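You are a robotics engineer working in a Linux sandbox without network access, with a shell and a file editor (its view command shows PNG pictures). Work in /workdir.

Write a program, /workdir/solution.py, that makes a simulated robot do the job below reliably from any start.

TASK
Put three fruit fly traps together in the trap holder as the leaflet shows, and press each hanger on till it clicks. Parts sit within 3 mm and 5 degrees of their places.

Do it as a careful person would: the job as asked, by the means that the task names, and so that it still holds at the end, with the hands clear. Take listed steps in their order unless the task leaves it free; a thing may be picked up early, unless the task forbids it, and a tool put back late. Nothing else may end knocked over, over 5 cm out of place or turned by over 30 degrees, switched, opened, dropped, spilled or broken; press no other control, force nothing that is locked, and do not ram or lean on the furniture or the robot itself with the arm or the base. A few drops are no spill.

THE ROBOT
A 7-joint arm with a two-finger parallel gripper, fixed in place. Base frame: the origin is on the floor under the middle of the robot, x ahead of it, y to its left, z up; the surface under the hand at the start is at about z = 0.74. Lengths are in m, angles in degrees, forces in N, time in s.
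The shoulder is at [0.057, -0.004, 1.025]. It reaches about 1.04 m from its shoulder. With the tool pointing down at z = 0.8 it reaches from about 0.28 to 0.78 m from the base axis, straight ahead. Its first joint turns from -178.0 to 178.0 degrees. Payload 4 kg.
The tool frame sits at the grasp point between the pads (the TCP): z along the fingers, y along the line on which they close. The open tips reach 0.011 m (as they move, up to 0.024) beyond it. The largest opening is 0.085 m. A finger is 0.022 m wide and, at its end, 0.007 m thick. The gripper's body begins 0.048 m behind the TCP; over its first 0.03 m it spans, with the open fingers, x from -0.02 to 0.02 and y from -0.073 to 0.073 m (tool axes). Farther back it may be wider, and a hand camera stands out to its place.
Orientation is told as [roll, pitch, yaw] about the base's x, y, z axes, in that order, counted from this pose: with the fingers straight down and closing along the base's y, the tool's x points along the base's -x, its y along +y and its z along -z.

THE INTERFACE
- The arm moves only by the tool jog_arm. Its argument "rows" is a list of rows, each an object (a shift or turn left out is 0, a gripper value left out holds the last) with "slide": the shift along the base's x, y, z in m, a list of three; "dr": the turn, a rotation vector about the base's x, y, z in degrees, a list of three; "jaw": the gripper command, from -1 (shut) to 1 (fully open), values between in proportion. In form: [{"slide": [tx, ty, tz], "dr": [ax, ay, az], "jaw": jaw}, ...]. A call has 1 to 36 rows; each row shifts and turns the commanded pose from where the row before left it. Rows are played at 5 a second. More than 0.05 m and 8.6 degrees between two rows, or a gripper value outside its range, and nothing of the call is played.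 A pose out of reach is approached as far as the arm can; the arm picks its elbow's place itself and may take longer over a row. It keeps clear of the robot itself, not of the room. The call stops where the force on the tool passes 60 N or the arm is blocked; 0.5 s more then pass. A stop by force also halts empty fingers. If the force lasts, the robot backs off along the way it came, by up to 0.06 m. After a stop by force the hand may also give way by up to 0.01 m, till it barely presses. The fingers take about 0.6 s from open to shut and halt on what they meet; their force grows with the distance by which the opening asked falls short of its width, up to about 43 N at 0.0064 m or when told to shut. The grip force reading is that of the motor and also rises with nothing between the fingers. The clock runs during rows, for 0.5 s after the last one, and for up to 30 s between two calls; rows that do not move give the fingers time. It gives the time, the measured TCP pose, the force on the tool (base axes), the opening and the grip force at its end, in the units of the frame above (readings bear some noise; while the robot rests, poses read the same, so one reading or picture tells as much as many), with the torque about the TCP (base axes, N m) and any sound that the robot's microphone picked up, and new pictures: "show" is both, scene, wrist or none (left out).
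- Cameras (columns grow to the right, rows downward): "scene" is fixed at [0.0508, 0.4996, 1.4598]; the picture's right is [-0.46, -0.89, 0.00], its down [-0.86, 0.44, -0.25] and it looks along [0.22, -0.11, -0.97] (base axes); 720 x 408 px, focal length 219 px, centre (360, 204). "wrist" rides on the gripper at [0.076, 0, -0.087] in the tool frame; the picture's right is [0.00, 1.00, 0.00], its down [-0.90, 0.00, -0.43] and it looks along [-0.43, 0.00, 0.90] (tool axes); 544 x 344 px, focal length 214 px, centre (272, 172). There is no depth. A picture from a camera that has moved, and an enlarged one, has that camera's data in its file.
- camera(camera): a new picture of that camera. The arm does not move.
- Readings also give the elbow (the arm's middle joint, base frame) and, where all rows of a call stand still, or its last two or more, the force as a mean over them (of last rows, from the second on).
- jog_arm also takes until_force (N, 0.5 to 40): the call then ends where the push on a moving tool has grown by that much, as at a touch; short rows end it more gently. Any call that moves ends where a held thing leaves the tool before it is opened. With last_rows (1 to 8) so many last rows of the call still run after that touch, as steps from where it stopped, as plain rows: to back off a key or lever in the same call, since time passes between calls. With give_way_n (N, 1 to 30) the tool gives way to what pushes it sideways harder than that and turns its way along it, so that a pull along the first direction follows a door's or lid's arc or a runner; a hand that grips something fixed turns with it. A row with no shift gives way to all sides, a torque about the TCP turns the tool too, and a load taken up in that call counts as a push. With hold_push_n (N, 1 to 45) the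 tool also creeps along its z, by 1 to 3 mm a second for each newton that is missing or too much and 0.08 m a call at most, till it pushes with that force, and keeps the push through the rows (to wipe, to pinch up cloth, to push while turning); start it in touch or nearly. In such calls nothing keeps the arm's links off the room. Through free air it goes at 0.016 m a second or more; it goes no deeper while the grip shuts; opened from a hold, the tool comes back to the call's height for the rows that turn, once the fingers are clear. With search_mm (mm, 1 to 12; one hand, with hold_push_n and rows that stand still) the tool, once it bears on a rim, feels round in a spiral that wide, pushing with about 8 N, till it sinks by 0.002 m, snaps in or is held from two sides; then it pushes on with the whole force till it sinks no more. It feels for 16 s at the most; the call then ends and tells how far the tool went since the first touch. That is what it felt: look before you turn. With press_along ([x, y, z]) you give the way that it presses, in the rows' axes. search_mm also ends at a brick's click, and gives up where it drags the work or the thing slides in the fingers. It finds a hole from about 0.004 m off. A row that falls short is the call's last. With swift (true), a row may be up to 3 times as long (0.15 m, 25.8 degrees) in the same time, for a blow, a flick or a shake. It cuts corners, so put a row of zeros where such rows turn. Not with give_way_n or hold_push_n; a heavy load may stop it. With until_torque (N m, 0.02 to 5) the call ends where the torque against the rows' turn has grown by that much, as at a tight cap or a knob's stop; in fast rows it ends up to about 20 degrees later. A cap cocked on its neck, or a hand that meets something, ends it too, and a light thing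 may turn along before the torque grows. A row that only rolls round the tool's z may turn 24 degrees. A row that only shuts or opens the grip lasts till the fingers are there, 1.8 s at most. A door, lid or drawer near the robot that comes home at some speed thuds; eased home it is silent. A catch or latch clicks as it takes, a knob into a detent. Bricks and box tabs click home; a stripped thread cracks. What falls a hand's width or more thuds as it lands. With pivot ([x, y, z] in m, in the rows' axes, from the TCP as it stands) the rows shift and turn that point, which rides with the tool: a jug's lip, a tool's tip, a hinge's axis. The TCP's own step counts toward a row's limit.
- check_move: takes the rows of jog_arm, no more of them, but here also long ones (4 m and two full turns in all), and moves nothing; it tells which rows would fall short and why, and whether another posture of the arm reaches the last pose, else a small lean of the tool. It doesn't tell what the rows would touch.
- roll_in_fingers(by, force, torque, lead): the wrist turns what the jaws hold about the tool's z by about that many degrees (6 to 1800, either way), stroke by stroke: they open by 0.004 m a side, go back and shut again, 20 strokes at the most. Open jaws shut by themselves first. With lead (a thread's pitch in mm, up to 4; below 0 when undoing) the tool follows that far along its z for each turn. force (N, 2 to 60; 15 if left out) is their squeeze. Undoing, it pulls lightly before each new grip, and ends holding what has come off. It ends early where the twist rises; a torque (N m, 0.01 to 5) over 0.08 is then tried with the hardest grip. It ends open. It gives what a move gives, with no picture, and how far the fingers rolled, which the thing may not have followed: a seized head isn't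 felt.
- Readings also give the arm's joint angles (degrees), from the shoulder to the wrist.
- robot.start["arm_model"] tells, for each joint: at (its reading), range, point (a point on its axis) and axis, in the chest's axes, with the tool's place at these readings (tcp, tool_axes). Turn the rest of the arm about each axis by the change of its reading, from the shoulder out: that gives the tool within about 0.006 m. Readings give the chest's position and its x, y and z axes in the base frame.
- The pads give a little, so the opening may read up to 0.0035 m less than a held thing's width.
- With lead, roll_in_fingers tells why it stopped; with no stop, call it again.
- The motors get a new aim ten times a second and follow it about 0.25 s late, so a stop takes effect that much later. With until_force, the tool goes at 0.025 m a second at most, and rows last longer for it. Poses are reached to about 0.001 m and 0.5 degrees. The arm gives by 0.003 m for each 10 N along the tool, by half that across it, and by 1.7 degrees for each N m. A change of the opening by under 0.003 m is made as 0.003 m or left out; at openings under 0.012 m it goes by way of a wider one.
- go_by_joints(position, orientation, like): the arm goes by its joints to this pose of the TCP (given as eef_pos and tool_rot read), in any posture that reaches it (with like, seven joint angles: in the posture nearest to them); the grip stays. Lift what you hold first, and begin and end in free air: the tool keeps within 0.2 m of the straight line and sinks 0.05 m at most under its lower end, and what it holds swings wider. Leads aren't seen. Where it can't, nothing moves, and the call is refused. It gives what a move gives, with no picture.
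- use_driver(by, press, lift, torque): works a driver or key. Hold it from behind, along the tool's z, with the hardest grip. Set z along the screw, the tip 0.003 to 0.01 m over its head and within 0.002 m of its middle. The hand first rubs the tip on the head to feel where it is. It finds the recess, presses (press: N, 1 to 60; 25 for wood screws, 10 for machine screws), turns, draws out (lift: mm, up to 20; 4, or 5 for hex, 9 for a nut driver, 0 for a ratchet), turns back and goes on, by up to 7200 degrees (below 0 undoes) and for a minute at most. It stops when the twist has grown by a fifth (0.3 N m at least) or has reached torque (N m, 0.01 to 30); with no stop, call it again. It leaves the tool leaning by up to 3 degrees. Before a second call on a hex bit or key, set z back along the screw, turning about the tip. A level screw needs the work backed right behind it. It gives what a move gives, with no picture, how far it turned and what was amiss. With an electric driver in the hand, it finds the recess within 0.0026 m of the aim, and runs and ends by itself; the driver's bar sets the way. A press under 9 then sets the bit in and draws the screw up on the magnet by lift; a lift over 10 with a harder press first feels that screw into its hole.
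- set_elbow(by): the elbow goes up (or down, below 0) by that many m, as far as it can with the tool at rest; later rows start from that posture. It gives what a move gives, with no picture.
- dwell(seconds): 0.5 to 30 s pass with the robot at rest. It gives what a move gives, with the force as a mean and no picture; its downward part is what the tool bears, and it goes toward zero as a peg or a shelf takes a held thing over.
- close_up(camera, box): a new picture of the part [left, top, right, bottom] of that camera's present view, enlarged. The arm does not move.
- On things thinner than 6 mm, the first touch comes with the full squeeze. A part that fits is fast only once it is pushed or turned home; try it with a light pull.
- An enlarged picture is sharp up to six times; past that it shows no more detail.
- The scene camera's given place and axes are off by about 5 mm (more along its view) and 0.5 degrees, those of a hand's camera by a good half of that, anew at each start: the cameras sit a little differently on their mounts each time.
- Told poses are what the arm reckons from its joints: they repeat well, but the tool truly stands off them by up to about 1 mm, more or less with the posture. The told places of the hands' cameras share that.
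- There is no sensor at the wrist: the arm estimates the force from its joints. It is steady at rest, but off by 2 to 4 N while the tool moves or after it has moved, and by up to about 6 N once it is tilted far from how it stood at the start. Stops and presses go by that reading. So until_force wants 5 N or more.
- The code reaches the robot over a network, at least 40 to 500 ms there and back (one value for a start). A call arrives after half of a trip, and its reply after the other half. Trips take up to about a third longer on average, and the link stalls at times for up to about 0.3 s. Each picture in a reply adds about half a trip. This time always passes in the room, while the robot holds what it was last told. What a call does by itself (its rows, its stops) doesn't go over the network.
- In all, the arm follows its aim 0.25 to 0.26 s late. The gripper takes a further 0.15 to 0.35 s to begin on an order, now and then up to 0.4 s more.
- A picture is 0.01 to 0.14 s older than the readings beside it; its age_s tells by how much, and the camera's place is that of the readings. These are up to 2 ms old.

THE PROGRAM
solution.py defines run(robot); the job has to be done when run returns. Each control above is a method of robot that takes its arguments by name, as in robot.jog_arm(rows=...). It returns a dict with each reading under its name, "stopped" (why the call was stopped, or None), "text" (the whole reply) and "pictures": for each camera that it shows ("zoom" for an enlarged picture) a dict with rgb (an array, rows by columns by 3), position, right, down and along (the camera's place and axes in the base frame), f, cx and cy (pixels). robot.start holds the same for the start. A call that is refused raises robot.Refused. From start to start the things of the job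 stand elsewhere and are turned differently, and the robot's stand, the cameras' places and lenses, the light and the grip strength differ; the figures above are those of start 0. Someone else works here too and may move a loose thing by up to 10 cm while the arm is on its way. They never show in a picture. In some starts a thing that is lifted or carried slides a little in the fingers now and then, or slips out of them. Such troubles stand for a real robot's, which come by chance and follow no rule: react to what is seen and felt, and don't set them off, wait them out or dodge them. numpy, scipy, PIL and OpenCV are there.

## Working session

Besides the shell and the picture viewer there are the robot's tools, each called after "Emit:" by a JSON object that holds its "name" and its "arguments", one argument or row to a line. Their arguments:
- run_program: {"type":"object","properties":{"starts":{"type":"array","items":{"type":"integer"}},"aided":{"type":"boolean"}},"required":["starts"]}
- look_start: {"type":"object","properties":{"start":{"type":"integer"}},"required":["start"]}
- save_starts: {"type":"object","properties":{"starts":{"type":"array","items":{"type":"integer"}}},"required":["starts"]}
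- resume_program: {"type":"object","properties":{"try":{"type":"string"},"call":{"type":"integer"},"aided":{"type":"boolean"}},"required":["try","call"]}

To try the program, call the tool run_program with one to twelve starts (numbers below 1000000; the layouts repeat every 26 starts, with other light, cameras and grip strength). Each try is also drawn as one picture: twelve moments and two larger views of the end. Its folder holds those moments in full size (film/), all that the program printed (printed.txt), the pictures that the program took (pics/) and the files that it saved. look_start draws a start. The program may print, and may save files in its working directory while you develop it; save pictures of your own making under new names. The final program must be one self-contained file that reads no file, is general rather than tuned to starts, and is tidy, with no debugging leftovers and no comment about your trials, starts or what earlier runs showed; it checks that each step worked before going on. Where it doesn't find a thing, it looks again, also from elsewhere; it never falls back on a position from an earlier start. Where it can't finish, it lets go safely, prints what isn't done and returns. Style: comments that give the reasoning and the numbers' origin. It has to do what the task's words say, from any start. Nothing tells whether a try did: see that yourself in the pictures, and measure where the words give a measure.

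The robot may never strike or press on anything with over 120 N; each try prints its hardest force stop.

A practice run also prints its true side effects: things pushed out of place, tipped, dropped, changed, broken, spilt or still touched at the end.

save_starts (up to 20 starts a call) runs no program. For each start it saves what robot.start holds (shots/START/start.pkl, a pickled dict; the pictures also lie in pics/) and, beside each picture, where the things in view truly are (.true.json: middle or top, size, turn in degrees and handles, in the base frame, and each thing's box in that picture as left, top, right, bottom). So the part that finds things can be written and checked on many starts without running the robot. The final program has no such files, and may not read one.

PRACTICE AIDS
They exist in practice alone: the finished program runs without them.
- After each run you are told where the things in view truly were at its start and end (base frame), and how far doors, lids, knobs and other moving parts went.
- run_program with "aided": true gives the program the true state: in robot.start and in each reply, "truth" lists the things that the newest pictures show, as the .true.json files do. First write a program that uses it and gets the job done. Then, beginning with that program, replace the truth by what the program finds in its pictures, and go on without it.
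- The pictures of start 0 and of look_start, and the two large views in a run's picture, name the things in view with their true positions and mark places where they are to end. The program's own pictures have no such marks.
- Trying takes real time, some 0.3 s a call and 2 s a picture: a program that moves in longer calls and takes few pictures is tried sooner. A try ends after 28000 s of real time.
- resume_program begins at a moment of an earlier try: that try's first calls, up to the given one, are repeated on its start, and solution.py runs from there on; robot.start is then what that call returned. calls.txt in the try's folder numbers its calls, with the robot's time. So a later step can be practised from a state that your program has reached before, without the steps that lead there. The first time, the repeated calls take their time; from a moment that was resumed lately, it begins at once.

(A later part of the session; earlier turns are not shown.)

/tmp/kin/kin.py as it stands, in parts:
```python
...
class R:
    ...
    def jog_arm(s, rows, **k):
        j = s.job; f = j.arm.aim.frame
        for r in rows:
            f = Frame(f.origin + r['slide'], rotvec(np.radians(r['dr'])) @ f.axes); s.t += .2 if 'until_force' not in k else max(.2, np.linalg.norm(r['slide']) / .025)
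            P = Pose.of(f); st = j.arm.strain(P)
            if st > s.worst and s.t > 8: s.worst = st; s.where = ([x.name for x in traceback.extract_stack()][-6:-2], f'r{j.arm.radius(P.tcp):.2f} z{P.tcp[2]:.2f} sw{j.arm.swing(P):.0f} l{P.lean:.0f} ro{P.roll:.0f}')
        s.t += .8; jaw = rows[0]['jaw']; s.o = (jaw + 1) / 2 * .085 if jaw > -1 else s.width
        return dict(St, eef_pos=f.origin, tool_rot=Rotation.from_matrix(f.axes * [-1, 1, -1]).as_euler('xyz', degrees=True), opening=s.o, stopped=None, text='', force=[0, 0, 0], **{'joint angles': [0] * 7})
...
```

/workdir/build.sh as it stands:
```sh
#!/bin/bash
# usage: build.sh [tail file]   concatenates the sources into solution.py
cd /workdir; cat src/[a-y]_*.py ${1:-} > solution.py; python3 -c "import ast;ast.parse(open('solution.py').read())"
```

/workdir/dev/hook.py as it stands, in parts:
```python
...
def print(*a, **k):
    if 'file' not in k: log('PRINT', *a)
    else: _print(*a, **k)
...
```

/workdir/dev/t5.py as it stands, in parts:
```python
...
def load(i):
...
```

```bash
cd /workdir && ls runs | tail -30; cat dev/t_flip.py | head -60; cat dev/kin.py
```

```text
018_start4
019_start4
020_start8
023_start4
024_start11
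024_start12
024_start2
024_start27
024_start3
024_start31
024_start32
024_start36
024_start4
024_start52
024_start60
024_start8
025_start0
025_start1
025_start10
025_start29
025_start3
025_start34
025_start37
025_start38
025_start5
025_start6
025_start7
025_start9
026_start10
027_start10


def run(robot):
    import time
    arm = Arm(robot)
    def show(tag):
        p = arm.pose
        print(f"{tag} t{arm.reply['time_s']} r{arm.radius(p.tcp):.2f} az{arm.azimuth(p.tcp):.0f} z{p.tcp[2]:.2f} sw{arm.swing(p):.0f} l{p.lean:.0f}", arm.reply['joint angles'], 'elbow z', arm.reply['elbow'][2])
    def check(*a):
        poses = arm.path(arm.aim, arm.polar(*a)); t0 = time.time()
        r = robot.check_move(rows=arm.rows(arm.aim, poses)[0]); print('CHECK', len(poses), f'{time.time() - t0:.1f}s', {k: v for k, v in r.items()})
    def go(*a):
        check(*a)
        try: arm.move(arm.polar(*a))
        except Mishap as m: print('MISHAP', m)
        show('  go')
    go(.5, 0, 1.0, 0); arm.raise_elbow(); show('elbow')
    go(.5, 0, .96, 0, 60); go(.5, 0, .96, 70, 60); go(.5, 0, 1.0, 70, 0); check(.5, 0, 1.0, -10); check(.5, 0, 1.0, -30);  go(.5, 0, 1.0, -100)
    go(.5, 0, 1.0, 50); print(arm.reply['text']); go(.42, 0, 1.08, 50)
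"""Kinematic dry run of the planner with perfect sight. usage: kin.py first count p_fallen"""
from lib import *
import traceback, time, io, contextlib
St = pickle.load(open('/workdir/shots/0/start.pkl', 'rb'))
L = pickle.load(open('/workdir/dev/layouts.pkl', 'rb'))
class Refused(Exception): pass
class R:
    start = St; Refused = Refused
    def __init__(s): s.t = 0; s.o = .085; s.worst = 0; s.minroom = 1
    def jog_arm(s, rows, **k):
        j = s.job; f = j.arm.aim.frame
        for r in rows:
            f = Frame(f.origin + r['slide'], rotvec(np.radians(r['dr'])) @ f.axes); s.t += .2 if 'until_force' not in k else max(.2, np.linalg.norm(r['slide']) / .025)
            P = Pose.of(f); st = j.arm.strain(P)
            if st > s.worst and s.t > 8: s.worst = st; s.where = ([x.name for x in traceback.extract_stack()][-6:-2], f'r{j.arm.radius(P.tcp):.2f} z{P.tcp[2]:.2f} sw{j.arm.swing(P):.0f} l{P.lean:.0f} ro{P.roll:.0f}')
        s.t += .8; jaw = rows[0]['jaw']; s.o = (jaw + 1) / 2 * .085 if jaw > -1 else s.width
        return dict(St, eef_pos=f.origin, tool_rot=Rotation.from_matrix(f.axes * [-1, 1, -1]).as_euler('xyz', degrees=True), opening=s.o, stopped=None, text='', force=[0, 0, 0], **{'joint angles': [0] * 7})
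class E(Eyes):
    def confirm(s, t): return True
    def measure_eye(s, f): return f
    def close_look(s, *a): return None
    def look(s, *a): return None
    def explore(s): pass
    def survey(s):
        s.job.mishaps += 1
        for t in s.job.lost:
            if t not in s.scene.loose: s.scene.loose.append(t)
        s.job.lost = []
    def admit(s, v, shape, ring): s.scene.traps[ring].append(Thing(shape, s.scene.seat(shape, ring))); return True
class J(Job):
    def gauge(s): pass
    def press(s): s.arm.catch = True
    def grip(s, t, p):
        s.arm.robot.width = p.hold.width; h = p.hold
        s.log.append(f"{h.shape.name} at{s.scene.holder.into(t.middle)[:2] * 100} tilt{t.frame.tilt:.0f} hd{wrap(bearing(t.frame.axis) - bearing(s.scene.holder.axes[:, 0])):.0f} c{p.cost:.2f} p{h.pitch} tw{h.twist} pl{h.play * 1e3:.0f} h{h.height * 1e3:.1f} i{h.inset * 1e3:.0f} take(sw{s.arm.swing(p.take):.0f} l{p.take.lean:.0f} r{p.take.roll:.0f}) leave(sw{s.arm.swing(p.leave):.0f} l{p.leave.lean:.0f}) to{s.scene.holder.into(p.target.frame.origin) * 100} tilt{p.target.frame.tilt:.0f}")
        s.costs.append(p.cost); super().grip(t, p)
S.refine = lambda views, shape, frame, *a: (frame, 1.0)
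def gap(a, b): return cKDTree(a).query(b)[0].min()
def layout(rng, arm, fallen):
    d = list(L.values())[rng.integers(len(L))]; sc = scene_of(d, arm); sc.loose = []
    pool = [(Frame(*e['holder']).into(f[0])) for e in L.values() for _, f in e['loose']]
    for shape in (BOWL, DOME, CAGE, PLUG, HANGER):
        for _ in range(3):
            down = rng.random() < fallen
            while True:
                p = sc.holder.out(pool[rng.integers(len(pool))] + np.r_[rng.normal(0, .03, 2), 0])
                if down and rng.random() < .6: p = sc.holder.out([rng.uniform(-.25, .25), rng.uniform(-.15, .15), 0])
                rest = shape.rests[rng.integers(len(shape.rests)) if down else int(shape is HANGER)]
                t = Thing(shape, resting_frame(shape, p, rest, rng.uniform(0, 360), rng.uniform(0, 180)))
                others = np.concatenate([o.points for o in sc.loose] + [sc.fixed])
                if sc.vacant(t.middle, shape) and inside(sc.outline, t.points).min() > .01 and .27 < arm.radius(t.middle) < .86 and abs(arm.azimuth(t.middle)) < 97 and gap(others[:, :2], t.points[:, :2]) > .002 and (down or not sc.loose or gap(others[:-len(sc.fixed), :2], t.points[:, :2]) > GAP): break
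            sc.loose.append(t)
    return sc
GAP = .02
def one(seed, fallen, verbose=False):
    rng = np.random.default_rng(seed); r = R(); j = r.job = J(r); j.eyes = E(r, j.arm); j.eyes.job = j; j.log, j.costs, j.mishaps, j.lost = [], [], 0, []
    sc = j.eyes.scene = layout(rng, j.arm, fallen); t0 = time.process_time(); out = io.StringIO()
    with contextlib.redirect_stdout(out): j.do()
    text = out.getvalue().strip(); ok = 'All three' in text
    print(seed, 'OK' if ok else 'FAIL', f'grips {len(j.log)} mishaps {j.mishaps} maxcost {max(j.costs):.1f} t{r.t:.0f} cpu{time.process_time() - t0:.0f} strain{r.worst:.2f}', r.where if r.worst > 1.02 else '', '' if ok and not j.mishaps else text.replace('\n', ' | ')[:300], flush=True)
    if not ok: print('    left', [(t.shape.name, (sc.holder.into(t.middle)[:2] * 100).round(1).tolist(), round(t.frame.tilt), round(wrap(bearing(t.frame.axis) - bearing(sc.holder.axes[:, 0]))), round(j.arm.radius(t.middle), 2)) for t in sc.loose][:6], 'leaflet', sc.holder.into(sc.leaflet.origin)[:2] * 100)
    if verbose: print('\n'.join(j.log))
    return j
if __name__ == '__main__':
    a, n, fallen = int(sys.argv[1]), int(sys.argv[2]), float(sys.argv[3])
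    for seed in range(a, a + n): one(seed, fallen, n == 1)
```

```bash
cd /workdir && for s in 0 38; do echo == $s; wc -l runs/025_start$s/log.txt; grep -v "identify\|route\|confirm" runs/025_start$s/log.txt | cut -c1-200 | head -110; done
```

```text
== 0
282 runs/025_start0/log.txt
[68] #28 grip bowl at[-33.7 -15.1   2.9] tilt0 c0.03 b0 p0 tw0 pl14 h104.5 i0 take(sw-44 l0 r0) leave(sw-35 l0) to[-12.5   0.    1.2] tilt0
[84]   v13 gauge bowl found [0.82, 0.81] moved[-0.4 -0.2 -0.1] 0.2deg o10.1 g42.6 err[-0.2  1.2 -0.2] tilt 0.4/0
[94]   v14 admit bowl found 0.86 moved[0.6 0.  0.3] err[-0.3  1.2 -0.2] tilt 0.0/0
[97] #42 grip bowl at[-25.7   5.1   2.9] tilt0 c0.52 b0 p20 tw0 pl14 h104.5 i0 take(sw-28 l20 r0) leave(sw-24 l20) to[0.  0.  1.2] tilt0
[116]   v16 gauge bowl found [0.76, 0.76] moved[-0.  -0.2 -0.3] 0.4deg o10.1 g42.6 err[-1.3  1.8  0.1] tilt 0.5/0
[125]   v17 admit bowl found 0.85 moved[0.7 0.5 0.5] err[-0.5  1.6  0. ] tilt 0.0/0
[130] #56 grip bowl at[-48.9 -15.1   2.9] tilt0 c0.51 b0 p20 tw0 pl14 h104.5 i0 take(sw-22 l20 r0) leave(sw-27 l20) to[12.5 -0.   1.2] tilt0
[153]   v19 gauge bowl found [0.76, 0.76] moved[-0.3  0.  -0.5] 0.5deg o10.1 g42.8 err[-1.1  1.7  0.6] tilt 0.2/0
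[153]   SKEWED [-2.4 -1.5  0. ]
[163]   v20 admit bowl found 0.82 moved[ 0.2 -0.1  0.3] err[-0.3  0.9 -0.2] tilt 0.0/0
[170] #72 grip cage at[  0.8 -18.4   1.2] tilt0 c0.47 b0 p0 tw0 pl14 h10.5 i0 take(sw-27 l0 r0) leave(sw-20 l0) to[-12.5   0.    6.3] tilt0
[184]   v22 gauge cage found [0.96, 0.96] moved[-0.3 -0.7 -0.5] 0.3deg o41.5 g42.6 err[-1.4  1.   0.8] tilt 0.6/0
[184]   v23 fit stem found 1.00 moved[-0.4  0.2 -0. ] err[-0.7  1.4 -0.5] tilt 0.0/0
[198]   v24 admit cage found 0.96 moved[-0.   0.4  1.1] err[-0.4  1.6  1.6] tilt 0.0/0
[202] #87 grip cage at[-22.  -14.6   1.2] tilt0 c0.47 b0 p0 tw0 pl14 h10.5 i0 take(sw-19 l0 r0) leave(sw-24 l0) to[-0.1  0.   6.3] tilt0
[217]   v26 gauge cage found [0.93, 0.93] moved[-0.6 -0.7 -0.3] 0.3deg o41.3 g42.3 err[-0.5  1.2  0.7] tilt 0.3/0
[217]   v27 fit stem found 1.00 moved[0.1 0.5 0. ] err[-0.4  2.1 -0.5] tilt 0.0/0
[217]   SKEWED [-3.8 -1.2  0. ]
[231]   v28 admit cage found 0.97 moved[ 0.2 -0.2  1. ] err[-0.3  1.3  1.5] tilt 0.0/0
[235] #102 grip cage at[ 0.7 12.2  1.2] tilt0 c0.79 b0 p10 tw0 pl14 h9.5 i0 take(sw-22 l10 r0) leave(sw-87 l10) to[12.5 -0.2  6.3] tilt0
[252]   v30 gauge cage found [0.94, 0.95] moved[-0.4 -0.7 -0.4] 0.5deg o41.5 g42.9 err[0.2 1.9 0. ] tilt 0.4/0
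[252]   v31 fit stem found 1.00 moved[ 1.  -0.3 -0. ] err[ 0.6  0.6 -0.5] tilt 0.0/0
[266]   v32 admit cage found 0.94 moved[0.6 0.2 1.2] err[0.3 1.1 1.7] tilt 0.0/0
[274] #118 grip plug at[-13.4 -23.6   1.6] tilt0 c0.40 b0 p0 tw0 pl14 h16.5 i0 take(sw-47 l0 r0) leave(sw-35 l0) to[-12.5   0.    6.7] tilt0
[289]   v34 gauge plug found [0.96, 0.96] moved[ 0.  -0.6 -0.3] 0.2deg o32.4 g42.7 err[-0.8  0.7 -0. ] tilt 0.3/0
[289]   v35 fit stem found 1.00 moved[-0.2  0.4  0. ] err[-0.5  1.6  0.5] tilt 0.0/0
[302]   v36 admit plug found 0.89 moved[0.2 0.5 0.4] err[-1.1  1.7  0.4] tilt 0.0/0
[308] #133 grip plug at[  9.7 -10.8   1.6] tilt0 c0.40 b0 p0 tw0 pl14 h16.5 i0 take(sw-45 l0 r0) leave(sw-39 l0) to[-0.1  0.   6.7] tilt0
[322]   v38 gauge plug found [0.95, 0.95] moved[ 0.3 -0.7 -0.3] 0.2deg o32.9 g43.4 err[-0.8  1.2 -0.3] tilt 0.1/0
[322]   v39 fit stem found 1.00 moved[-1.3  0.1  0. ] err[-0.8  1.7  0.5] tilt 0.0/0
[335]   v40 admit plug found 0.87 moved[0.3 0.  0.6] err[-0.2  1.6  0.6] tilt 0.0/0
[340] #148 grip plug at[-15.7  13.1   1.6] tilt0 c1.03 b0 p20 tw0 pl14 h17.5 i0 take(sw-19 l20 r0) leave(sw-87 l20) to[12.5 -0.2  6.7] tilt0
[356]   v42 gauge plug found [0.9, 0.92] moved[-0.1 -0.7 -0.4] 0.3deg o32.9 g42.9 err[ 0.  1. -0.] tilt 0.2/0
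[356]   v43 fit stem found 1.00 moved[ 1.2 -0.4 -0. ] err[-0.1  1.4  0.5] tilt 0.0/0
[370]   v44 admit plug found 0.61 moved[-0.2 -0.7  0. ] err[-1.6  2.2  0. ] tilt 0.0/0
[370] PRINT Looking again, since the plug does not sit as it should.
[370] #161 free_hand holding False o47.5
[370] #161 survey
[417]   v52 admit plug found 0.64 moved[-0.3 -0.2  0.1] err[-1.7  1.6  0.1] tilt 0.0/0
[435]   v53-56 LOCATE plug place[506.8 415.1 756. ] q0.70 at[12.6 -0.1  7.9] okTrue err[-0.1  1.4  0.8] tilt 0.4/0 cpu35
[435] #187 surveyed; missing []
[469] #189 grip plug at[12.6 -0.1  7.9] tilt0 c0.41 b0 p0 tw0 pl14 h16.5 i0 take(sw48 l0 r-0) leave(sw48 l0) to[12.5 -0.2  6.7] tilt0
[481]   v58 gauge plug found [0.51, 0.54] moved[ 0.4  0.  -0.4] 0.3deg o32.9 g43.1 err[-1.6 -5.1  5.4] tilt 0.3/44
[481]   v59 fit stem found 0.26 moved[-0.   0.2 -0. ] err[ 33.6 -21.  -11.5] tilt 0.0/1
[484]   v60 gauge plug found [0.49, 0.57] moved[-0.5 -0.   0.1] 0.2deg o32.9 g42.4 err[-1.3 -5.9  5.3] tilt 0.2/44
[484]   v61 fit stem found 0.38 moved[-0.1  0.3 -0. ] err[ 33.5 -20.9 -11.5] tilt 0.0/1
[487]   v62 gauge plug found [0.49, 0.59] moved[13.2  0.2  4.3] 30.7deg o32.9 g43.2 err[-1.2 -0.9 -1.2] tilt 30.7/44
[487]   v63 fit stem found 0.43 moved[-0.1  0.4 -0. ] err[ 33.5 -20.8 -11.5] tilt 0.0/1
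[490]   v64 gauge plug found [0.66, 0.53] moved[-0.1  0.1  0.7] 0.6deg o32.9 g42.7 err[-1.1 -1.2 -2. ] tilt 31.4/44
[490]   v65 fit stem found 0.35 moved[-0.5  0.4 -0. ] err[ 33.1 -20.7 -11.5] tilt 0.0/1
[490]   #206 n8 stop=None at[11.9  0.2 20.3] F[-1.4 -0.1 -1.6] o32.9 
[493] PRINT Looking again, since a free move ended early: out of reach.
[493] #206 free_hand holding True o32.9
[499]   v66 gauge plug found [0.66, 0.56] moved[ 0.2 -0.  -0.2] 0.8deg o32.9 g42.7 err[-1.6 -0.9 -2.5] tilt 32.1/44
[502]   #210 n6 stop=stopped in row 4: the force on the tool changed by as much a at[12.2  0.9 13.8] F[ 0.  -0.7  0.7] o32.9 
[517] #214 survey
[566]   v75 admit plug found 0.43 moved[ 0.2 -0.3 -0. ] err[-17.1   0.6  50. ] tilt 0.0/0
[589]   v76-79 LOCATE plug place[530.2 400.4 756. ] q0.86 at[13.6  1.1  2.8] okTrue err[-0.3  0.8 -0.2] tilt 0.2/0 cpu32
[589] #241 surveyed; missing []
[622] #243 grip plug at[13.6  1.   2.8] tilt0 c0.83 b0 p0 tw0 pl14 h21.5 i0 take(sw79 l-0 r-0) leave(sw78 l0) to[12.5 -0.2  6.7] tilt0
[638]   v81 gauge plug found [0.97, 0.97] moved[-0.3 -0.7 -0.1] 0.2deg o32.4 g42.5 err[-0.9  0.4 -0.4] tilt 0.4/0
[638]   v82 fit stem found 0.06 moved[0.2 0.2 0. ] err[ 87.8 -89.    0.5] tilt 0.0/0
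[642]   v83 gauge plug found [0.94, 0.95] moved[ 0. -0. -0.] 0.1deg o32.4 g43.1 err[-0.5  0.1  0.7] tilt 0.4/0
[642]   v84 fit stem found 0.40 moved[-0.1 -0.1  0. ] err[ 87.6 -89.2   0.5] tilt 0.0/0
[644]   v85 gauge plug found [0.94, 0.96] moved[ 0. -0. -0.] 0.0deg o32.4 g42.7 err[-0.5  0.1  0.7] tilt 0.4/0
[644]   v86 fit stem found 0.46 moved[0.3 0.2 0. ] err[ 87.9 -88.9   0.5] tilt 0.0/0
[657]   v87 admit plug found 0.41 moved[-0.   0.1 -0.2] err[-7.4 -4.  49.8] tilt 0.0/0
[657] PRINT Looking again, since the plug does not sit as it should.
[657] #262 free_hand holding False o47.3
[657] #262 survey
[739]   v101 admit plug found 0.39 moved[ 0.1  0.4 -0.1] err[-7.2 -5.7 49.9] tilt 0.0/0
[764]   v102-105 LOCATE plug place[519.6 406.7 756. ] q0.83 at[12.4  0.6  2.8] okTrue err[-0.8  1.2  0. ] tilt 179.8/0 cpu35
[796]   v106 admit dome found 0.63 moved[-0.9  0.2  5. ] err[-253.2   94.4   56.5] tilt 0.0/0
[799]   v107 admit dome found 0.61 moved[-0.8  0.2  5.4] err[-166.3    7.7   56.9] tilt 0.0/0
[823]   v108-111 LOCATE dome place[667.2  14.7 775. ] q0.55 at[ 50.  -16.2   2.9] okTrue err[0.8 0.7 0.3] tilt 0.1/0 cpu182
[823] #315 surveyed; missing []
[860] #318 grip dome at[12.  11.1  2.9] tilt0 c0.54 b0 p10 tw0 pl14 h62.5 i0 take(sw32 l10 r0) leave(sw33 l10) to[ 12. -16.   0.] tilt0
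[878]   v113 gauge dome found [0.67, 0.65] moved[-0.2 -0.4 -0.2] 0.3deg o24.7 g42.8 err[-1.1  0.9  0.8] tilt 0.2/0
[886] PRINT Leaving a step undone, since the hand cannot get at a plug.
[918] #330 grip dome at[ 12.  -16.    2.9] tilt0 c0.29 b0 p0 tw0 pl14 h62.5 i0 take(sw33 l-0 r0) leave(sw25 l0) to[-12.5   0.    5.1] tilt0
[935]   v115 gauge dome found [0.64, 0.73] moved[-0.9 -0.8  0.5] 0.2deg o24.7 g42.7 err[-1.8 -0.  -0.5] tilt 0.1/0
[935]   v116 fit stem found 0.78 moved[-0.   0.4 -0. ] err[ 0.7 -0.4  0.5] tilt 0.0/0
[950]   v117 admit dome found 0.75 moved[0.5 0.  0.2] err[-0.8  1.2  0.7] tilt 0.0/0
[954] #345 grip dome at[31.5  0.9  2.9] tilt0 c0.28 b0 p0 tw0 pl14 h62.5 i0 take(sw20 l0 r0) leave(sw21 l0) to[-0.1  0.   5.1] tilt0
[972]   v119 gauge dome found [0.65, 0.53] moved[ 0.2 -0.8  0.1] 0.4deg o24.7 g42.8 err[-1.4  1.2  0.2] tilt 0.4/0
[972]   v120 fit stem found 0.99 moved[-0.1  1.4 -0. ] err[-0.7  1.9  0.5] tilt 0.0/0
[986]   v121 admit dome found 0.68 moved[ 0.3 -0.2 -0.1] err[-0.2  1.4  0.4] tilt 0.0/0
[1003] #362 grip hanger at[ 34.  -15.3   1.1] tilt90 c1.58 b0 p-40 tw0 pl14 h6.5 i2 take(sw68 l50 r0) leave(sw53 l-40) to[ 28.  -20.    0.4] tilt0
[1022]   v123 gauge hanger found [0.94, 0.59] moved[-0.3 -0.4 -0.1] 0.4deg o22.8 g43.2 err[-0.6  1.1  0.1] tilt 0.3/0 yaw -104.4/74.0
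[1035] #375 grip hanger at[ 28.1 -20.1   1. ] tilt0 c0.49 b0 p0 tw0 pl14 h2.5 i0 take(sw54 l-0 r0) leave(sw70 l0) to[-12.5   0.   13. ] tilt0
[1053]   v125 gauge hanger found [0.97, 0.97] moved[-0.5 -0.6  0.1] 0.3deg o22.8 g42.9 err[-0.7 -0.5 -0.6] tilt 0.2/0 yaw -44.3/135.0
[1053]   v126 fit stem found 0.94 moved[-0.2  1.  -0. ] err[-0.5  1.2  0.5] tilt 0.0/0
[1053]   v127 EYE before -44.4 err[-0.9  0.  -0.4] tilt 0.2/0 yaw -44.9/135.0
[1062]   PRESS SKIPPED
[1066]   v128 admit hanger found 0.95 moved[0.2 0.3 0.4] err[-0.1 -0.5 -1.1] tilt 0.0/0 yaw -44.6/135.0
[1066]   v129 EYE before -44.6 err[-0.1 -0.5 -1.1] tilt 0.0/0 yaw -44.3/135.0
[1066] #390 press_from_above 0
[1081]   #401 n2 stop=None at[-12.6   0.2  18.6] F[-0.8 -1.3 14.2] o0.0 snap
[1084]   pressed: clicked True sank 2.9 F2.3
[1085]   v130 admit hanger found 0.97 moved[ 0.1 -0.4 -0.3] err[-0.2 -0.2  0.2] tilt 0.0/0 yaw -43.8/135.0
[1085]   v131 EYE before -43.8 err[-0.2 -0.2  0.2] tilt 0.0/0 yaw -44.0/135.0
[1104] PRINT Looking again, since the hanger is no longer where it was.
[1104] #408 free_hand holding False o36.7
[1104] #408 survey
[1168]   v140 admit plug found 0.42 moved[-0.1 -0.2 -0. ] err[-7.4 -5.3 50. ] tilt 0.0/0
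[1190]   v141-144 LOCATE plug place[519.6 406.7 756. ] q0.84 at[12.4  0.6  2.8] okTrue err[-0.8  1.   0. ] tilt 0.4/0 cpu30
[1190] #433 surveyed; missing []
[1225] #435 grip hanger at[-12.5 -18.    1.1] tilt90 c1.60 b0 p50 tw0 pl14 h7.5 i2 take(sw70 l-40 r0) leave(sw50 l50) to[-12.  -18.    0.4] tilt0
[1247]   v146 gauge hanger found [0.86, 0.66] moved[-1.4 -0.6 -0. ] 0.5deg o22.8 g43.2 err[-1.5 -1.2  0.1] tilt 0.6/0 yaw -92.0/95.0
[1262] #449 grip hanger at[-12.1 -18.    1. ] tilt0 c0.53 b0 p0 tw0 pl14 h2.5 i0 take(sw23 l0 r0) leave(sw81 l0) to[-0.1  0.  13. ] tilt0
== 38
284 runs/025_start38/log.txt
[68] #26 grip bowl at[-26.2  -2.    2.9] tilt0 c0.05 b0 p0 tw0 pl14 h104.5 i0 take(sw55 l0 r0) leave(sw42 l0) to[-12.5   0.    1.2] tilt0
[84]   v13 gauge bowl found [0.79, 0.79] moved[-0.2 -0.2 -0.4] 0.3deg o9.9 g33.4 err[-0.7  0.7 -0.1] tilt 0.4/0
[84]   SKEWED [1.3 2.5 0. ]
[95]   v14 admit bowl found 0.85 moved[0.1 0.5 0.2] err[-0.8  1.  -0.3] tilt 0.0/0
[99] #40 grip bowl at[-40.9 -20.    2.9] tilt0 c0.03 b0 p0 tw0 pl14 h104.5 i0 take(sw42 l0 r0) leave(sw41 l0) to[0.  0.  1.2] tilt0
[119]   v16 gauge bowl found [0.79, 0.79] moved[-0.3 -0.2 -0.3] 0.3deg o9.9 g33.7 err[-1.4  0.9  0.2] tilt 0.3/0
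[119]   SKEWED [-1.2  2.5  0. ]
[129]   v17 admit bowl found 0.83 moved[-0.4 -0.4  0.2] err[-0.6  1.  -0.3] tilt 0.0/0
[134] #54 grip bowl at[-26.  -19.4   2.9] tilt0 c0.02 b0 p0 tw0 pl14 h104.5 i0 take(sw31 l0 r0) leave(sw24 l0) to[12.5 -0.   1.2] tilt0
[156]   v19 gauge bowl found [0.81, 0.81] moved[-0.5  0.2 -0.7] 0.5deg o9.9 g33.8 err[-0.   0.8 -0.4] tilt 0.3/0
[166]   v20 admit bowl found 0.85 moved[0.3 0.1 0.3] err[-0.3  0.5 -0.2] tilt 0.0/0
[176] #70 grip cage at[-33.6  10.5   1.2] tilt0 c0.47 b0 p0 tw0 pl14 h10.5 i0 take(sw23 l0 r0) leave(sw26 l0) to[-12.7   0.    6.3] tilt0
[193]   v22 gauge cage found [0.93, 0.93] moved[-0.5 -0.8 -0.2] 0.2deg o41.5 g33.5 err[-0.6  0.4  0.4] tilt 0.3/0
[193]   v23 fit stem found 1.00 moved[-0.1 -0.6  0. ] err[-0.9  0.4 -0.5] tilt 0.0/0
[208]   v24 admit cage found 0.94 moved[0.4 0.7 0.9] err[-0.4  0.7  1.4] tilt 0.0/0
[213] PRINT Looking again, since the cage is no longer where it was.
[213] #85 free_hand holding False o56.4
[213] #85 survey
[266] #101 surveyed; missing []
[272] #103 grip cage at[-10.1 -20.3   1.2] tilt0 c0.55 b0 p0 tw0 pl14 h10.5 i0 take(sw74 l0 r0) leave(sw56 l0) to[-0.2 -0.   6.3] tilt0
[288]   v35 gauge cage found [0.93, 0.92] moved[-0.1 -0.7 -0.4] 0.3deg o41.5 g33.5 err[-0.8  0.2 -0.2] tilt 0.1/0
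[288]   v36 fit stem found 0.99 moved[ 0.  -0.6  0. ] err[-0.6  0.4 -0.5] tilt 0.0/0
[303]   v37 admit cage found 0.95 moved[-0.2 -0.1  0.9] err[-0.9  0.9  1.4] tilt 0.0/0
[308] #118 grip cage at[ -6.3 -26.6   1.2] tilt0 c0.78 b0 p-10 tw0 pl14 h9.5 i0 take(sw9 l-10 r0) leave(sw9 l-10) to[12.5  0.   6.3] tilt0
[325]   v39 gauge cage found [0.94, 0.94] moved[-0.3 -0.7 -0.4] 0.3deg o41.5 g34.1 err[-0.5  0.3  0.2] tilt 0.2/0
[325]   v40 fit stem found 0.99 moved[ 0. -0.  0.] err[-0.3  0.5 -0.5] tilt 0.0/0
[340]   v41 admit cage found 0.96 moved[0.3 0.  1. ] err[-0.   0.6  1.5] tilt 0.0/0
[351] #135 grip plug at[ 24.6 -18.2   1.6] tilt0 c0.37 b0 p0 tw0 pl14 h16.5 i0 take(sw4 l0 r0) leave(sw-4 l0) to[-12.7   0.    6.7] tilt0
[369]   v43 gauge plug found [0.93, 0.94] moved[-0.2 -0.7 -0.2] 0.2deg o31.9 g34.0 err[-0.6  1.1 -0.4] tilt 0.2/0
[369]   v44 fit stem found 1.00 moved[ 0.6 -0.5  0. ] err[-0.2  0.5  0.5] tilt 0.0/0
[384]   v45 admit plug found 0.86 moved[ 0.1 -0.   0.5] err[0.3 1.  0.5] tilt 0.0/0
[390] #150 grip plug at[  9.8 -10.7   1.6] tilt0 c0.37 b0 p0 tw0 pl14 h16.5 i0 take(sw-18 l0 r0) leave(sw-19 l0) to[-0.2 -0.   6.7] tilt0
[406]   v47 gauge plug found [0.95, 0.95] moved[-0.1 -0.7 -0.1] 0.2deg o32.5 g33.6 err[-0.6  1.4 -0.3] tilt 0.3/0
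[406]   v48 fit stem found 1.00 moved[0.9 0.  0. ] err[0.3 1.  0.5] tilt 0.0/0
[421]   v49 admit plug found 0.86 moved[ 0.8 -0.2  0.5] err[0.2 0.8 0.5] tilt 0.0/0
[428] #165 grip plug at[-14.   12.8   1.6] tilt0 c0.48 b0 p0 tw0 pl14 h16.5 i0 take(sw-49 l0 r0) leave(sw-66 l0) to[12.5  0.   6.7] tilt0
[447]   v51 gauge plug found [0.95, 0.95] moved[-0.  -0.7 -0.3] 0.2deg o32.9 g33.6 err[0.2 0.4 0.8] tilt 0.3/0
[447]   v52 fit stem found 1.00 moved[ 0.1  0.3 -0. ] err[-0.2  0.9  0.5] tilt 0.0/0
[462]   v53 admit plug found 0.91 moved[ 0.3 -0.2  0.7] err[0.  0.4 0.7] tilt 0.0/0
[471] #183 grip dome at[ 38.1 -11.3   2.9] tilt0 c0.32 b0 p0 tw0 pl14 h62.5 i0 take(sw-53 l0 r0) leave(sw-49 l0) to[-12.7   0.    5.1] tilt0
[491]   v55 gauge dome found [0.67, 0.67] moved[-0.3 -0.4 -0.6] 0.5deg o24.5 g33.5 err[-0.6  1.2 -0. ] tilt 0.9/1
[491]   v56 fit stem found 1.00 moved[ 0.9 -0.5  0. ] err[0.1 0.5 0.5] tilt 0.0/0
[506]   v57 admit dome found 0.66 moved[-0.4  0.7  0.4] err[-0.3  0.7  0.9] tilt 0.0/0
[510] #198 grip dome at[ -0.8 -16.9   2.9] tilt0 c0.31 b0 p0 tw0 pl14 h62.5 i0 take(sw-44 l0 r0) leave(sw-34 l0) to[-0.2 -0.   5.1] tilt0
[527]   v59 gauge dome found [0.64, 0.64] moved[-0.3  0.  -0.2] 0.8deg o24.8 g33.9 err[0.3 0.7 0.7] tilt 1.0/0
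[527]   v60 fit stem found 1.00 moved[ 0.9 -0.3  0. ] err[0.3 0.7 0.5] tilt 0.0/0
[527]   #207 INJECTED DROP at[-0.1 -0.7 24.5]
[532] PRINT Looking again, since a free move ended early: the held thing left the tool (injected).
[532] #207 free_hand holding False o0.0
[534] #208 survey
[625]   v72 admit dome found 0.64 moved[ 0.3 -0.6  5.3] err[  -0.3 -125.6    5.8] tilt 0.0/0
[628]   v73 admit dome found 0.47 moved[ 0.   0.4 -0.6] err[-134.3  123.    50.9] tilt 0.0/0
[645]   v74-77 LOCATE dome place[533.4 -98.6 926.9] q0.02 at[-0.1  0.2  5.6] okTrue err[  -2.8 -124.8  -23.9] tilt 20.1/0 cpu160
[699]   v78-81 LOCATE dome place[346.8 -86.1 775. ] q0.52 at[ -0.1 -18.4   4.9] okTrue err[-1.2  0.8 -0.4] tilt 179.2/180 cpu131
[699] #254 surveyed; missing []
[738] #258 grip dome at[24.6 13.6  2.9] tilt0 c0.67 b0 p10 tw0 pl14 h62.5 i0 take(sw44 l10 r0) leave(sw101 l10) to[-0.2 -0.   5.1] tilt0
[756]   v83 gauge dome found [0.68, 0.68] moved[-0.5 -0.8 -0.3] 0.3deg o24.8 g34.0 err[-1.1 -0.6 -0.2] tilt 0.4/0
[756]   v84 fit stem found 1.00 moved[ 0.8 -0.4 -0. ] err[-0.8  0.6  0.5] tilt 0.0/0
[771]   v85 admit dome found 0.67 moved[-0.3 -0.6 -0.3] err[-1.   0.4  0.2] tilt 0.0/0
[783] #274 grip dome at[  0.  -18.4   4.9] tilt179 c2.26 b1 p140 tw0 pl14 h31.5 i2 take(sw70 l-41 r-0) leave(sw50 l50) to[ 24.  -22.9   4.1] tilt90
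[797] PRINT Looking again, since the jaws did not close on the dome as they should.
[797] #279 free_hand holding False o85.3
[797] #279 survey
[872]   v98 admit dome found 0.57 moved[0.5 0.7 5.4] err[  -0.8 -125.7    5.9] tilt 0.0/0
[898]   v99-102 LOCATE dome place[356.  -99.4 789.2] q0.42 at[ -0.1 -18.6   4.3] okFalse err[-1.7  1.4 -6.3] tilt 179.2/180 cpu174
[898] #315 surveyed; missing []
[932] #317 grip dome at[ -0.1 -18.5   4.8] tilt177 c2.34 b1 p140 tw0 pl14 h27.5 i2 take(sw104 l-37 r0) leave(sw51 l50) to[ 24.  -22.9   4.1] tilt90
[947] PRINT Looking again, since the jaws did not close on the dome as they should.
[947] #322 free_hand holding False o85.3
[947] #322 survey
[1022]   v115 admit dome found 0.55 moved[0.3 0.7 5.5] err[  -1.  -125.8    6. ] tilt 0.0/0
[1047]   v116-119 LOCATE dome place[354.8 -98.4 788.2] q0.54 at[  0.  -18.6   4.9] okTrue err[-0.1  0.9 -0.7] tilt 179.6/180 cpu184
[1047] #357 surveyed; missing []
[1101] #365 grip dome at[  0.1 -18.5   5. ] tilt179 c2.30 b1 p-140 tw0 pl14 h31.5 i2 take(sw-76 l39 r0) leave(sw-84 l-50) to[ 26.  -22.    4.1] tilt90
[1115] PRINT Looking again, since the jaws did not close on the dome as they should.
[1115] #370 free_hand holding False o85.3
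[1115] #370 survey
[1196]   v134 admit dome found 0.46 moved[ 0.8  0.4 -0.4] err[  -0.5 -126.1    0.1] tilt 0.0/0
[1215]   v135-138 LOCATE dome place[354.6 -99.6 789.8] q0.54 at[  0.  -18.6   5. ] okTrue err[-0.1  0.6 -0.2] tilt 179.6/180 cpu169
[1215] #404 surveyed; missing []
[1251] #406 grip dome at[  0.  -18.6   5. ] tilt179 c2.26 b1 p140 tw0 pl14 h27.5 i2 take(sw-15 l-41 r0) leave(sw51 l50) to[ 24.  -22.9   4.1] tilt90
[1266] PRINT Looking again, since the jaws did not close on the dome as they should.
[1266] #411 free_hand holding False o85.3
[1266] #411 survey
[1354]   v151 admit dome found 0.49 moved[-0.   0.1  0. ] err[  -0.3 -126.4    0.5] tilt 0.0/0
[1373]   v152-155 LOCATE dome place[354.  -99.5 789.8] q0.53 at[ -0.1 -18.6   4.9] okTrue err[-0.7  0.4 -0.7] tilt 179.6/180 cpu181
[1373] #446 surveyed; missing []
[1411] #449 grip dome at[ -0.1 -18.6   5. ] tilt179 c2.40 b1 p140 tw0 pl14 h31.5 i2 take(sw-46 l-41 r-0) leave(sw-86 l50) to[ 22.  -18.    4.1] tilt90
[1425] PRINT Looking again, since the jaws did not close on the dome as they should.
[1425] #454 free_hand holding False o85.3
[1425] #454 survey
[1507]   v168 admit dome found 0.49 moved[ 0.1  0.3 -0.5] err[  -0.2 -126.1   -0. ] tilt 0.0/0
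[1525]   v169-172 LOCATE dome place[353.5 -98.6 789.7] q0.53 at[ -0.1 -18.7   4.9] okTrue err[-0.1  0.9 -0.3] tilt 179.4/180 cpu174
[1525] #488 surveyed; missing []
[1576] #495 grip dome at[ -0.  -18.6   4.9] tilt179 c2.37 b1 p-140 tw0 pl14 h31.5 i2 take(sw-114 l40 r-0) leave(sw-84 l-50) to[ 26.  -22.    4.1] tilt90
[1591] PRINT Looking again, since the jaws did not close on the dome as they should.
[1591] #500 free_hand holding False o85.3
[1591] #500 survey
[1672]   v186 admit dome found 0.47 moved[-0.1  0.3 -0.5] err[  -0.4 -126.2    0. ] tilt 0.0/0
[1689]   v187-190 LOCATE dome place[353.7 -98.9 789.2] q0.54 at[ -0.  -18.7   5. ] okTrue err[-0.4  0.3  0.2] tilt 178.8/180 cpu149
[1689] #534 surveyed; missing []
[1746] #542 grip dome at[ -0.  -18.8   5. ] tilt180 c2.49 b1 p140 tw0 pl14 h19.5 i2 take(sw43 l-40 r0) leave(sw52 l50) to[ 24.  -22.9   4.1] tilt90
[1761] PRINT Looking again, since the jaws did not close on the dome as they should.
[1761] #547 free_hand holding False o85.3
[1761] #547 survey
[1834]   v205 admit dome found 0.51 moved[-0.4  0.7 -1.1] err[  -0.7 -125.8   -0.6] tilt 0.0/0
[1859]   v206-209 LOCATE dome place[352.  -99.1 790. ] q0.54 at[ -0.1 -18.8   4.9] okTrue err[-0.2  1.4 -0.3] tilt 179.5/180 cpu163
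[1859] #581 surveyed; missing []
[1894] #583 grip dome at[ -0.1 -18.8   4.9] tilt179 c3.00 b1 p-130 tw0 pl14 h31.5 i2 take(sw137 l51 r0) leave(sw49 l-40) to[ 24.  -17.1   4.1] tilt90
[1910] PRINT Looking again, since the jaws did not close on the dome as they should.
```

```bash
cd /workdir && ls runs/025_start38 | head -8; sed -n 270,284p runs/025_start38/calls.txt | cut -c1-250; python3 -c "
import json,glob
f=sorted(glob.glob('shots/0/pics/*.true.json')+glob.glob('shots/0/*.true.json'))[0]
for t in json.load(open(f)) if isinstance(json.load(open(f)),list) else json.load(open(f))['things']:
    if 'dome' in t['name'] or 'bowl' in t['name']: print(t)
" | cut -c1-300; tail -5 runs/025_start38/printed.txt; cat dev/lib.py
```

```text
L074.pkl
L078.pkl
L099.pkl
L116.pkl
L135.pkl
L152.pkl
L169.pkl
L187.pkl
270 771.1 s jog_arm
271 771.4 s close_up
272 779.1 s jog_arm
273 783.3 s jog_arm
274 783.6 s close_up
275 787.2 s jog_arm
276 791.2 s jog_arm
277 793.5 s jog_arm
278 795.5 s jog_arm
279 797.3 s jog_arm
280 802.8 s jog_arm
281 803.0 s camera
282 806.0 s jog_arm
283 806.3 s camera
284 809.2 s jog_arm
{'name': 'trap bowl', 'centre': [0.271, 0.705, 0.804], 'size': [0.091, 0.091, 0.129], 'yaw': 143.0, 'tilt': 0, 'foot_top_z': [0.74, 0.869], 'box': [251, 212, 282, 241]}
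{'name': 'trap dome', 'centre': [0.581, 0.483, 0.779], 'size': [0.082, 0.082, 0.079], 'yaw': 172.0, 'tilt': 0, 'foot_top_z': [0.74, 0.819], 'box': [283, 111, 308, 137]}
{'name': 'trap bowl', 'centre': [-0.035, 0.727, 0.804], 'size': [0.091, 0.091, 0.129], 'yaw': 52.0, 'tilt': 0, 'foot_top_z': [0.74, 0.869], 'box': [282, 308, 316, 345]}
{'name': 'trap dome', 'centre': [0.657, 0.021, 0.779], 'size': [0.082, 0.082, 0.079], 'yaw': 99.0, 'tilt': 0, 'foot_top_z': [0.74, 0.819], 'box': [385, 48, 407, 76]}
{'name': 'trap bowl', 'centre': [0.073, 0.618, 0.804], 'size': [0.091, 0.091, 0.129], 'yaw': -150.0, 'tilt': 0, 'foot_top_z': [0.74, 0.869], 'box': [303, 257, 334, 289]}
{'name': 'trap dome', 'centre': [0.646, 0.272, 0.779], 'size': [0.082, 0.082, 0.079], 'yaw': -178.0, 'tilt': 0, 'foot_top_z': [0.74, 0.819], 'box': [329, 75, 351, 102]}
import sys, pickle, re, glob, numpy as np
sys.path.insert(0, '/workdir')
import solution as S
from solution import *
np.set_printoptions(precision=2, suppress=True, linewidth=200)
SH = {s.name: s for s in ORDER}
def views(run):
    d = pickle.load(open(f'/workdir/runs/{run}/V.pkl', 'rb'))
    return {v[4]: v for v in d['views']}, d
def mk(v, blur=0, noise=0, mount=None):
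    p = dict(v[0])
    if blur:
        k = p['f'] / 214
        p['rgb'] = cv2.GaussianBlur(np.asarray(p['rgb']), (0, 0), blur)
    if noise: p['rgb'] = np.clip(p['rgb'] + np.random.default_rng(0).normal(0, noise, p['rgb'].shape), 0, 255).astype(np.uint8)
    return View(p, v[1], v[2] if mount is None else mount)
def lines(run, pat):
    return [l for l in open(f'/workdir/runs/{run}/log.txt') if re.search(pat, l)]
def vnum(l): return int(re.search(r' v(\d+)', l).group(1))
def scene_of(d, arm=None):
    F = lambda f: f and Frame(*f)
    sc = Scene(arm, F(d['holder']), F(d['leaflet']), d['outline'])
    sc.loose = [Thing(SH[n], F(f)) for n, f in d['loose']]
    sc.traps = [[Thing(SH[n], F(f)) for n, f in tr] for tr in d['traps']]
    return sc
RUNS16 = [f'016_start{s}' for s in (1, 2, 3, 4, 5, 7, 8, 9, 10, 11, 12, 26)]
```

```bash
cd /workdir && cat > dev/t_dome.py <<'EOF'


def run(robot):
    s = robot.start
    print({k: v for k, v in s.items() if k in ('opening', 'grip_force', 'force', 'eef_pos', 'tool_rot', 'stopped', 'text')})
    robot.camera(camera='wrist')
    r = robot.jog_arm(rows=[{'jaw': -1}] * 5, show='wrist'); print(r['opening'], r['grip_force'], r['force'])
    r = robot.jog_arm(rows=[{'slide': [0, 0, 0.01]}] * 4, show='both'); print(r['opening'], r['grip_force'], r['force'], r['stopped'])
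EOF
./build.sh dev/t_dome.py
```

```text
(no output)
```

Emit:
{"name": "resume_program", "arguments": {
  "try": "025_start38",
  "call": 277,
  "aided": true
}}

```text
start 38: the program ran to its end; ended at 798 s after 3 calls; force stops 0; side effects: trap dome is still touched; picture: runs/028_start38/film.png
truly, at the start (base frame, m): trap bowl middle [0.521, 0.162, 0.804], turned -166.0 degrees; lure cage middle [0.646, 0.235, 0.751], turned -99.0 degrees; lure plug middle [0.432, -0.199, 0.756], turned -174.0 degrees; trap dome middle [0.675, -0.347, 0.779], turned 55.0 degrees; trap bowl middle [0.341, 0.31, 0.804], turned 94.0 degrees; lure cage middle [0.275, -0.037, 0.751], turned 110.0 degrees; lure plug middle [0.668, 0.039, 0.756], turned -99.0 degrees; trap dome middle [0.425, -0.481, 0.779], turned 39.0 degrees; trap bowl middle [0.347, 0.161, 0.804], turned 8.0 degrees; lure cage middle [0.317, 0.066, 0.751], turned 67.0 degrees; lure plug middle [0.357, -0.346, 0.756], turned -62.0 degrees; trap dome middle [0.371, -0.092, 0.779], turned -100.0 degrees; trap hanger middle [0.442, -0.269, 0.751], turned -94.0 degrees; trap hanger middle [0.406, 0.018, 0.751], turned -83.0 degrees; trap hanger middle [0.69, -0.065, 0.751], turned -94.0 degrees
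truly, at the end (base frame, m): trap bowl middle [0.541, 0.026, 0.816], turned 165.0 degrees; lure cage middle [0.541, 0.026, 0.809], turned -113.0 degrees; trap dome middle [0.541, -0.098, 0.83], turned 130.0 degrees; trap bowl middle [0.541, -0.099, 0.816], turned 34.0 degrees; trap dome middle [0.541, 0.026, 0.83], turned 99.0 degrees; trap bowl middle [0.54, -0.225, 0.816], turned -52.0 degrees; lure cage middle [0.541, -0.099, 0.809], turned 34.0 degrees; lure plug middle [0.541, 0.026, 0.818], turned -15.0 degrees; trap dome middle [0.355, -0.1, 0.818], turned -99.0 degrees; trap hanger middle [0.442, -0.269, 0.751], turned -94.0 degrees; trap hanger middle [0.406, 0.018, 0.751], turned -83.0 degrees; trap hanger middle [0.69, -0.065, 0.751], turned -94.0 degrees
{'stopped': None, 'text': "time_s: 793.5\neef_pos: [0.3596, -0.093, 0.7955]\ntool_rot: [0.3, -41.2, -126.7]\nforce: [-0.6, 0.5, 3.9]\nmean force: [-0.43, 0.46, 2.88]\nmoment: [-0.3, -0.19, 0.03]\nopening: 0.0763\ngrip_force: 32.0\njoint angles: [23.2, 47.1, 20.0, 111.4, 18.7, 53.8, 32.8]\nelbow: [0.347, 0.1169, 1.3099]\njoints allow a turn about the tool's z of: [300.0, -200.0]\nchest position: [-0.0, 0.0, 1.0248]\nchest axes: [[1.0, 0.0, 0.0], [0.0, 1.0, 0.0], [0.0, 0.0, 1.0]]", 'eef_pos': [0.3596, -0.093, 0.7955], 'tool_rot': [0.3, -41.2, -126.7], 'force': [-0.6, 0.5, 3.9], 'opening': 0.0763, 'grip_force': 32.0}
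0.0763 32.5 [-0.5, 0.5, 3.9]
0.0763 31.9 [-2.5, 3.2, -0.6] None
```

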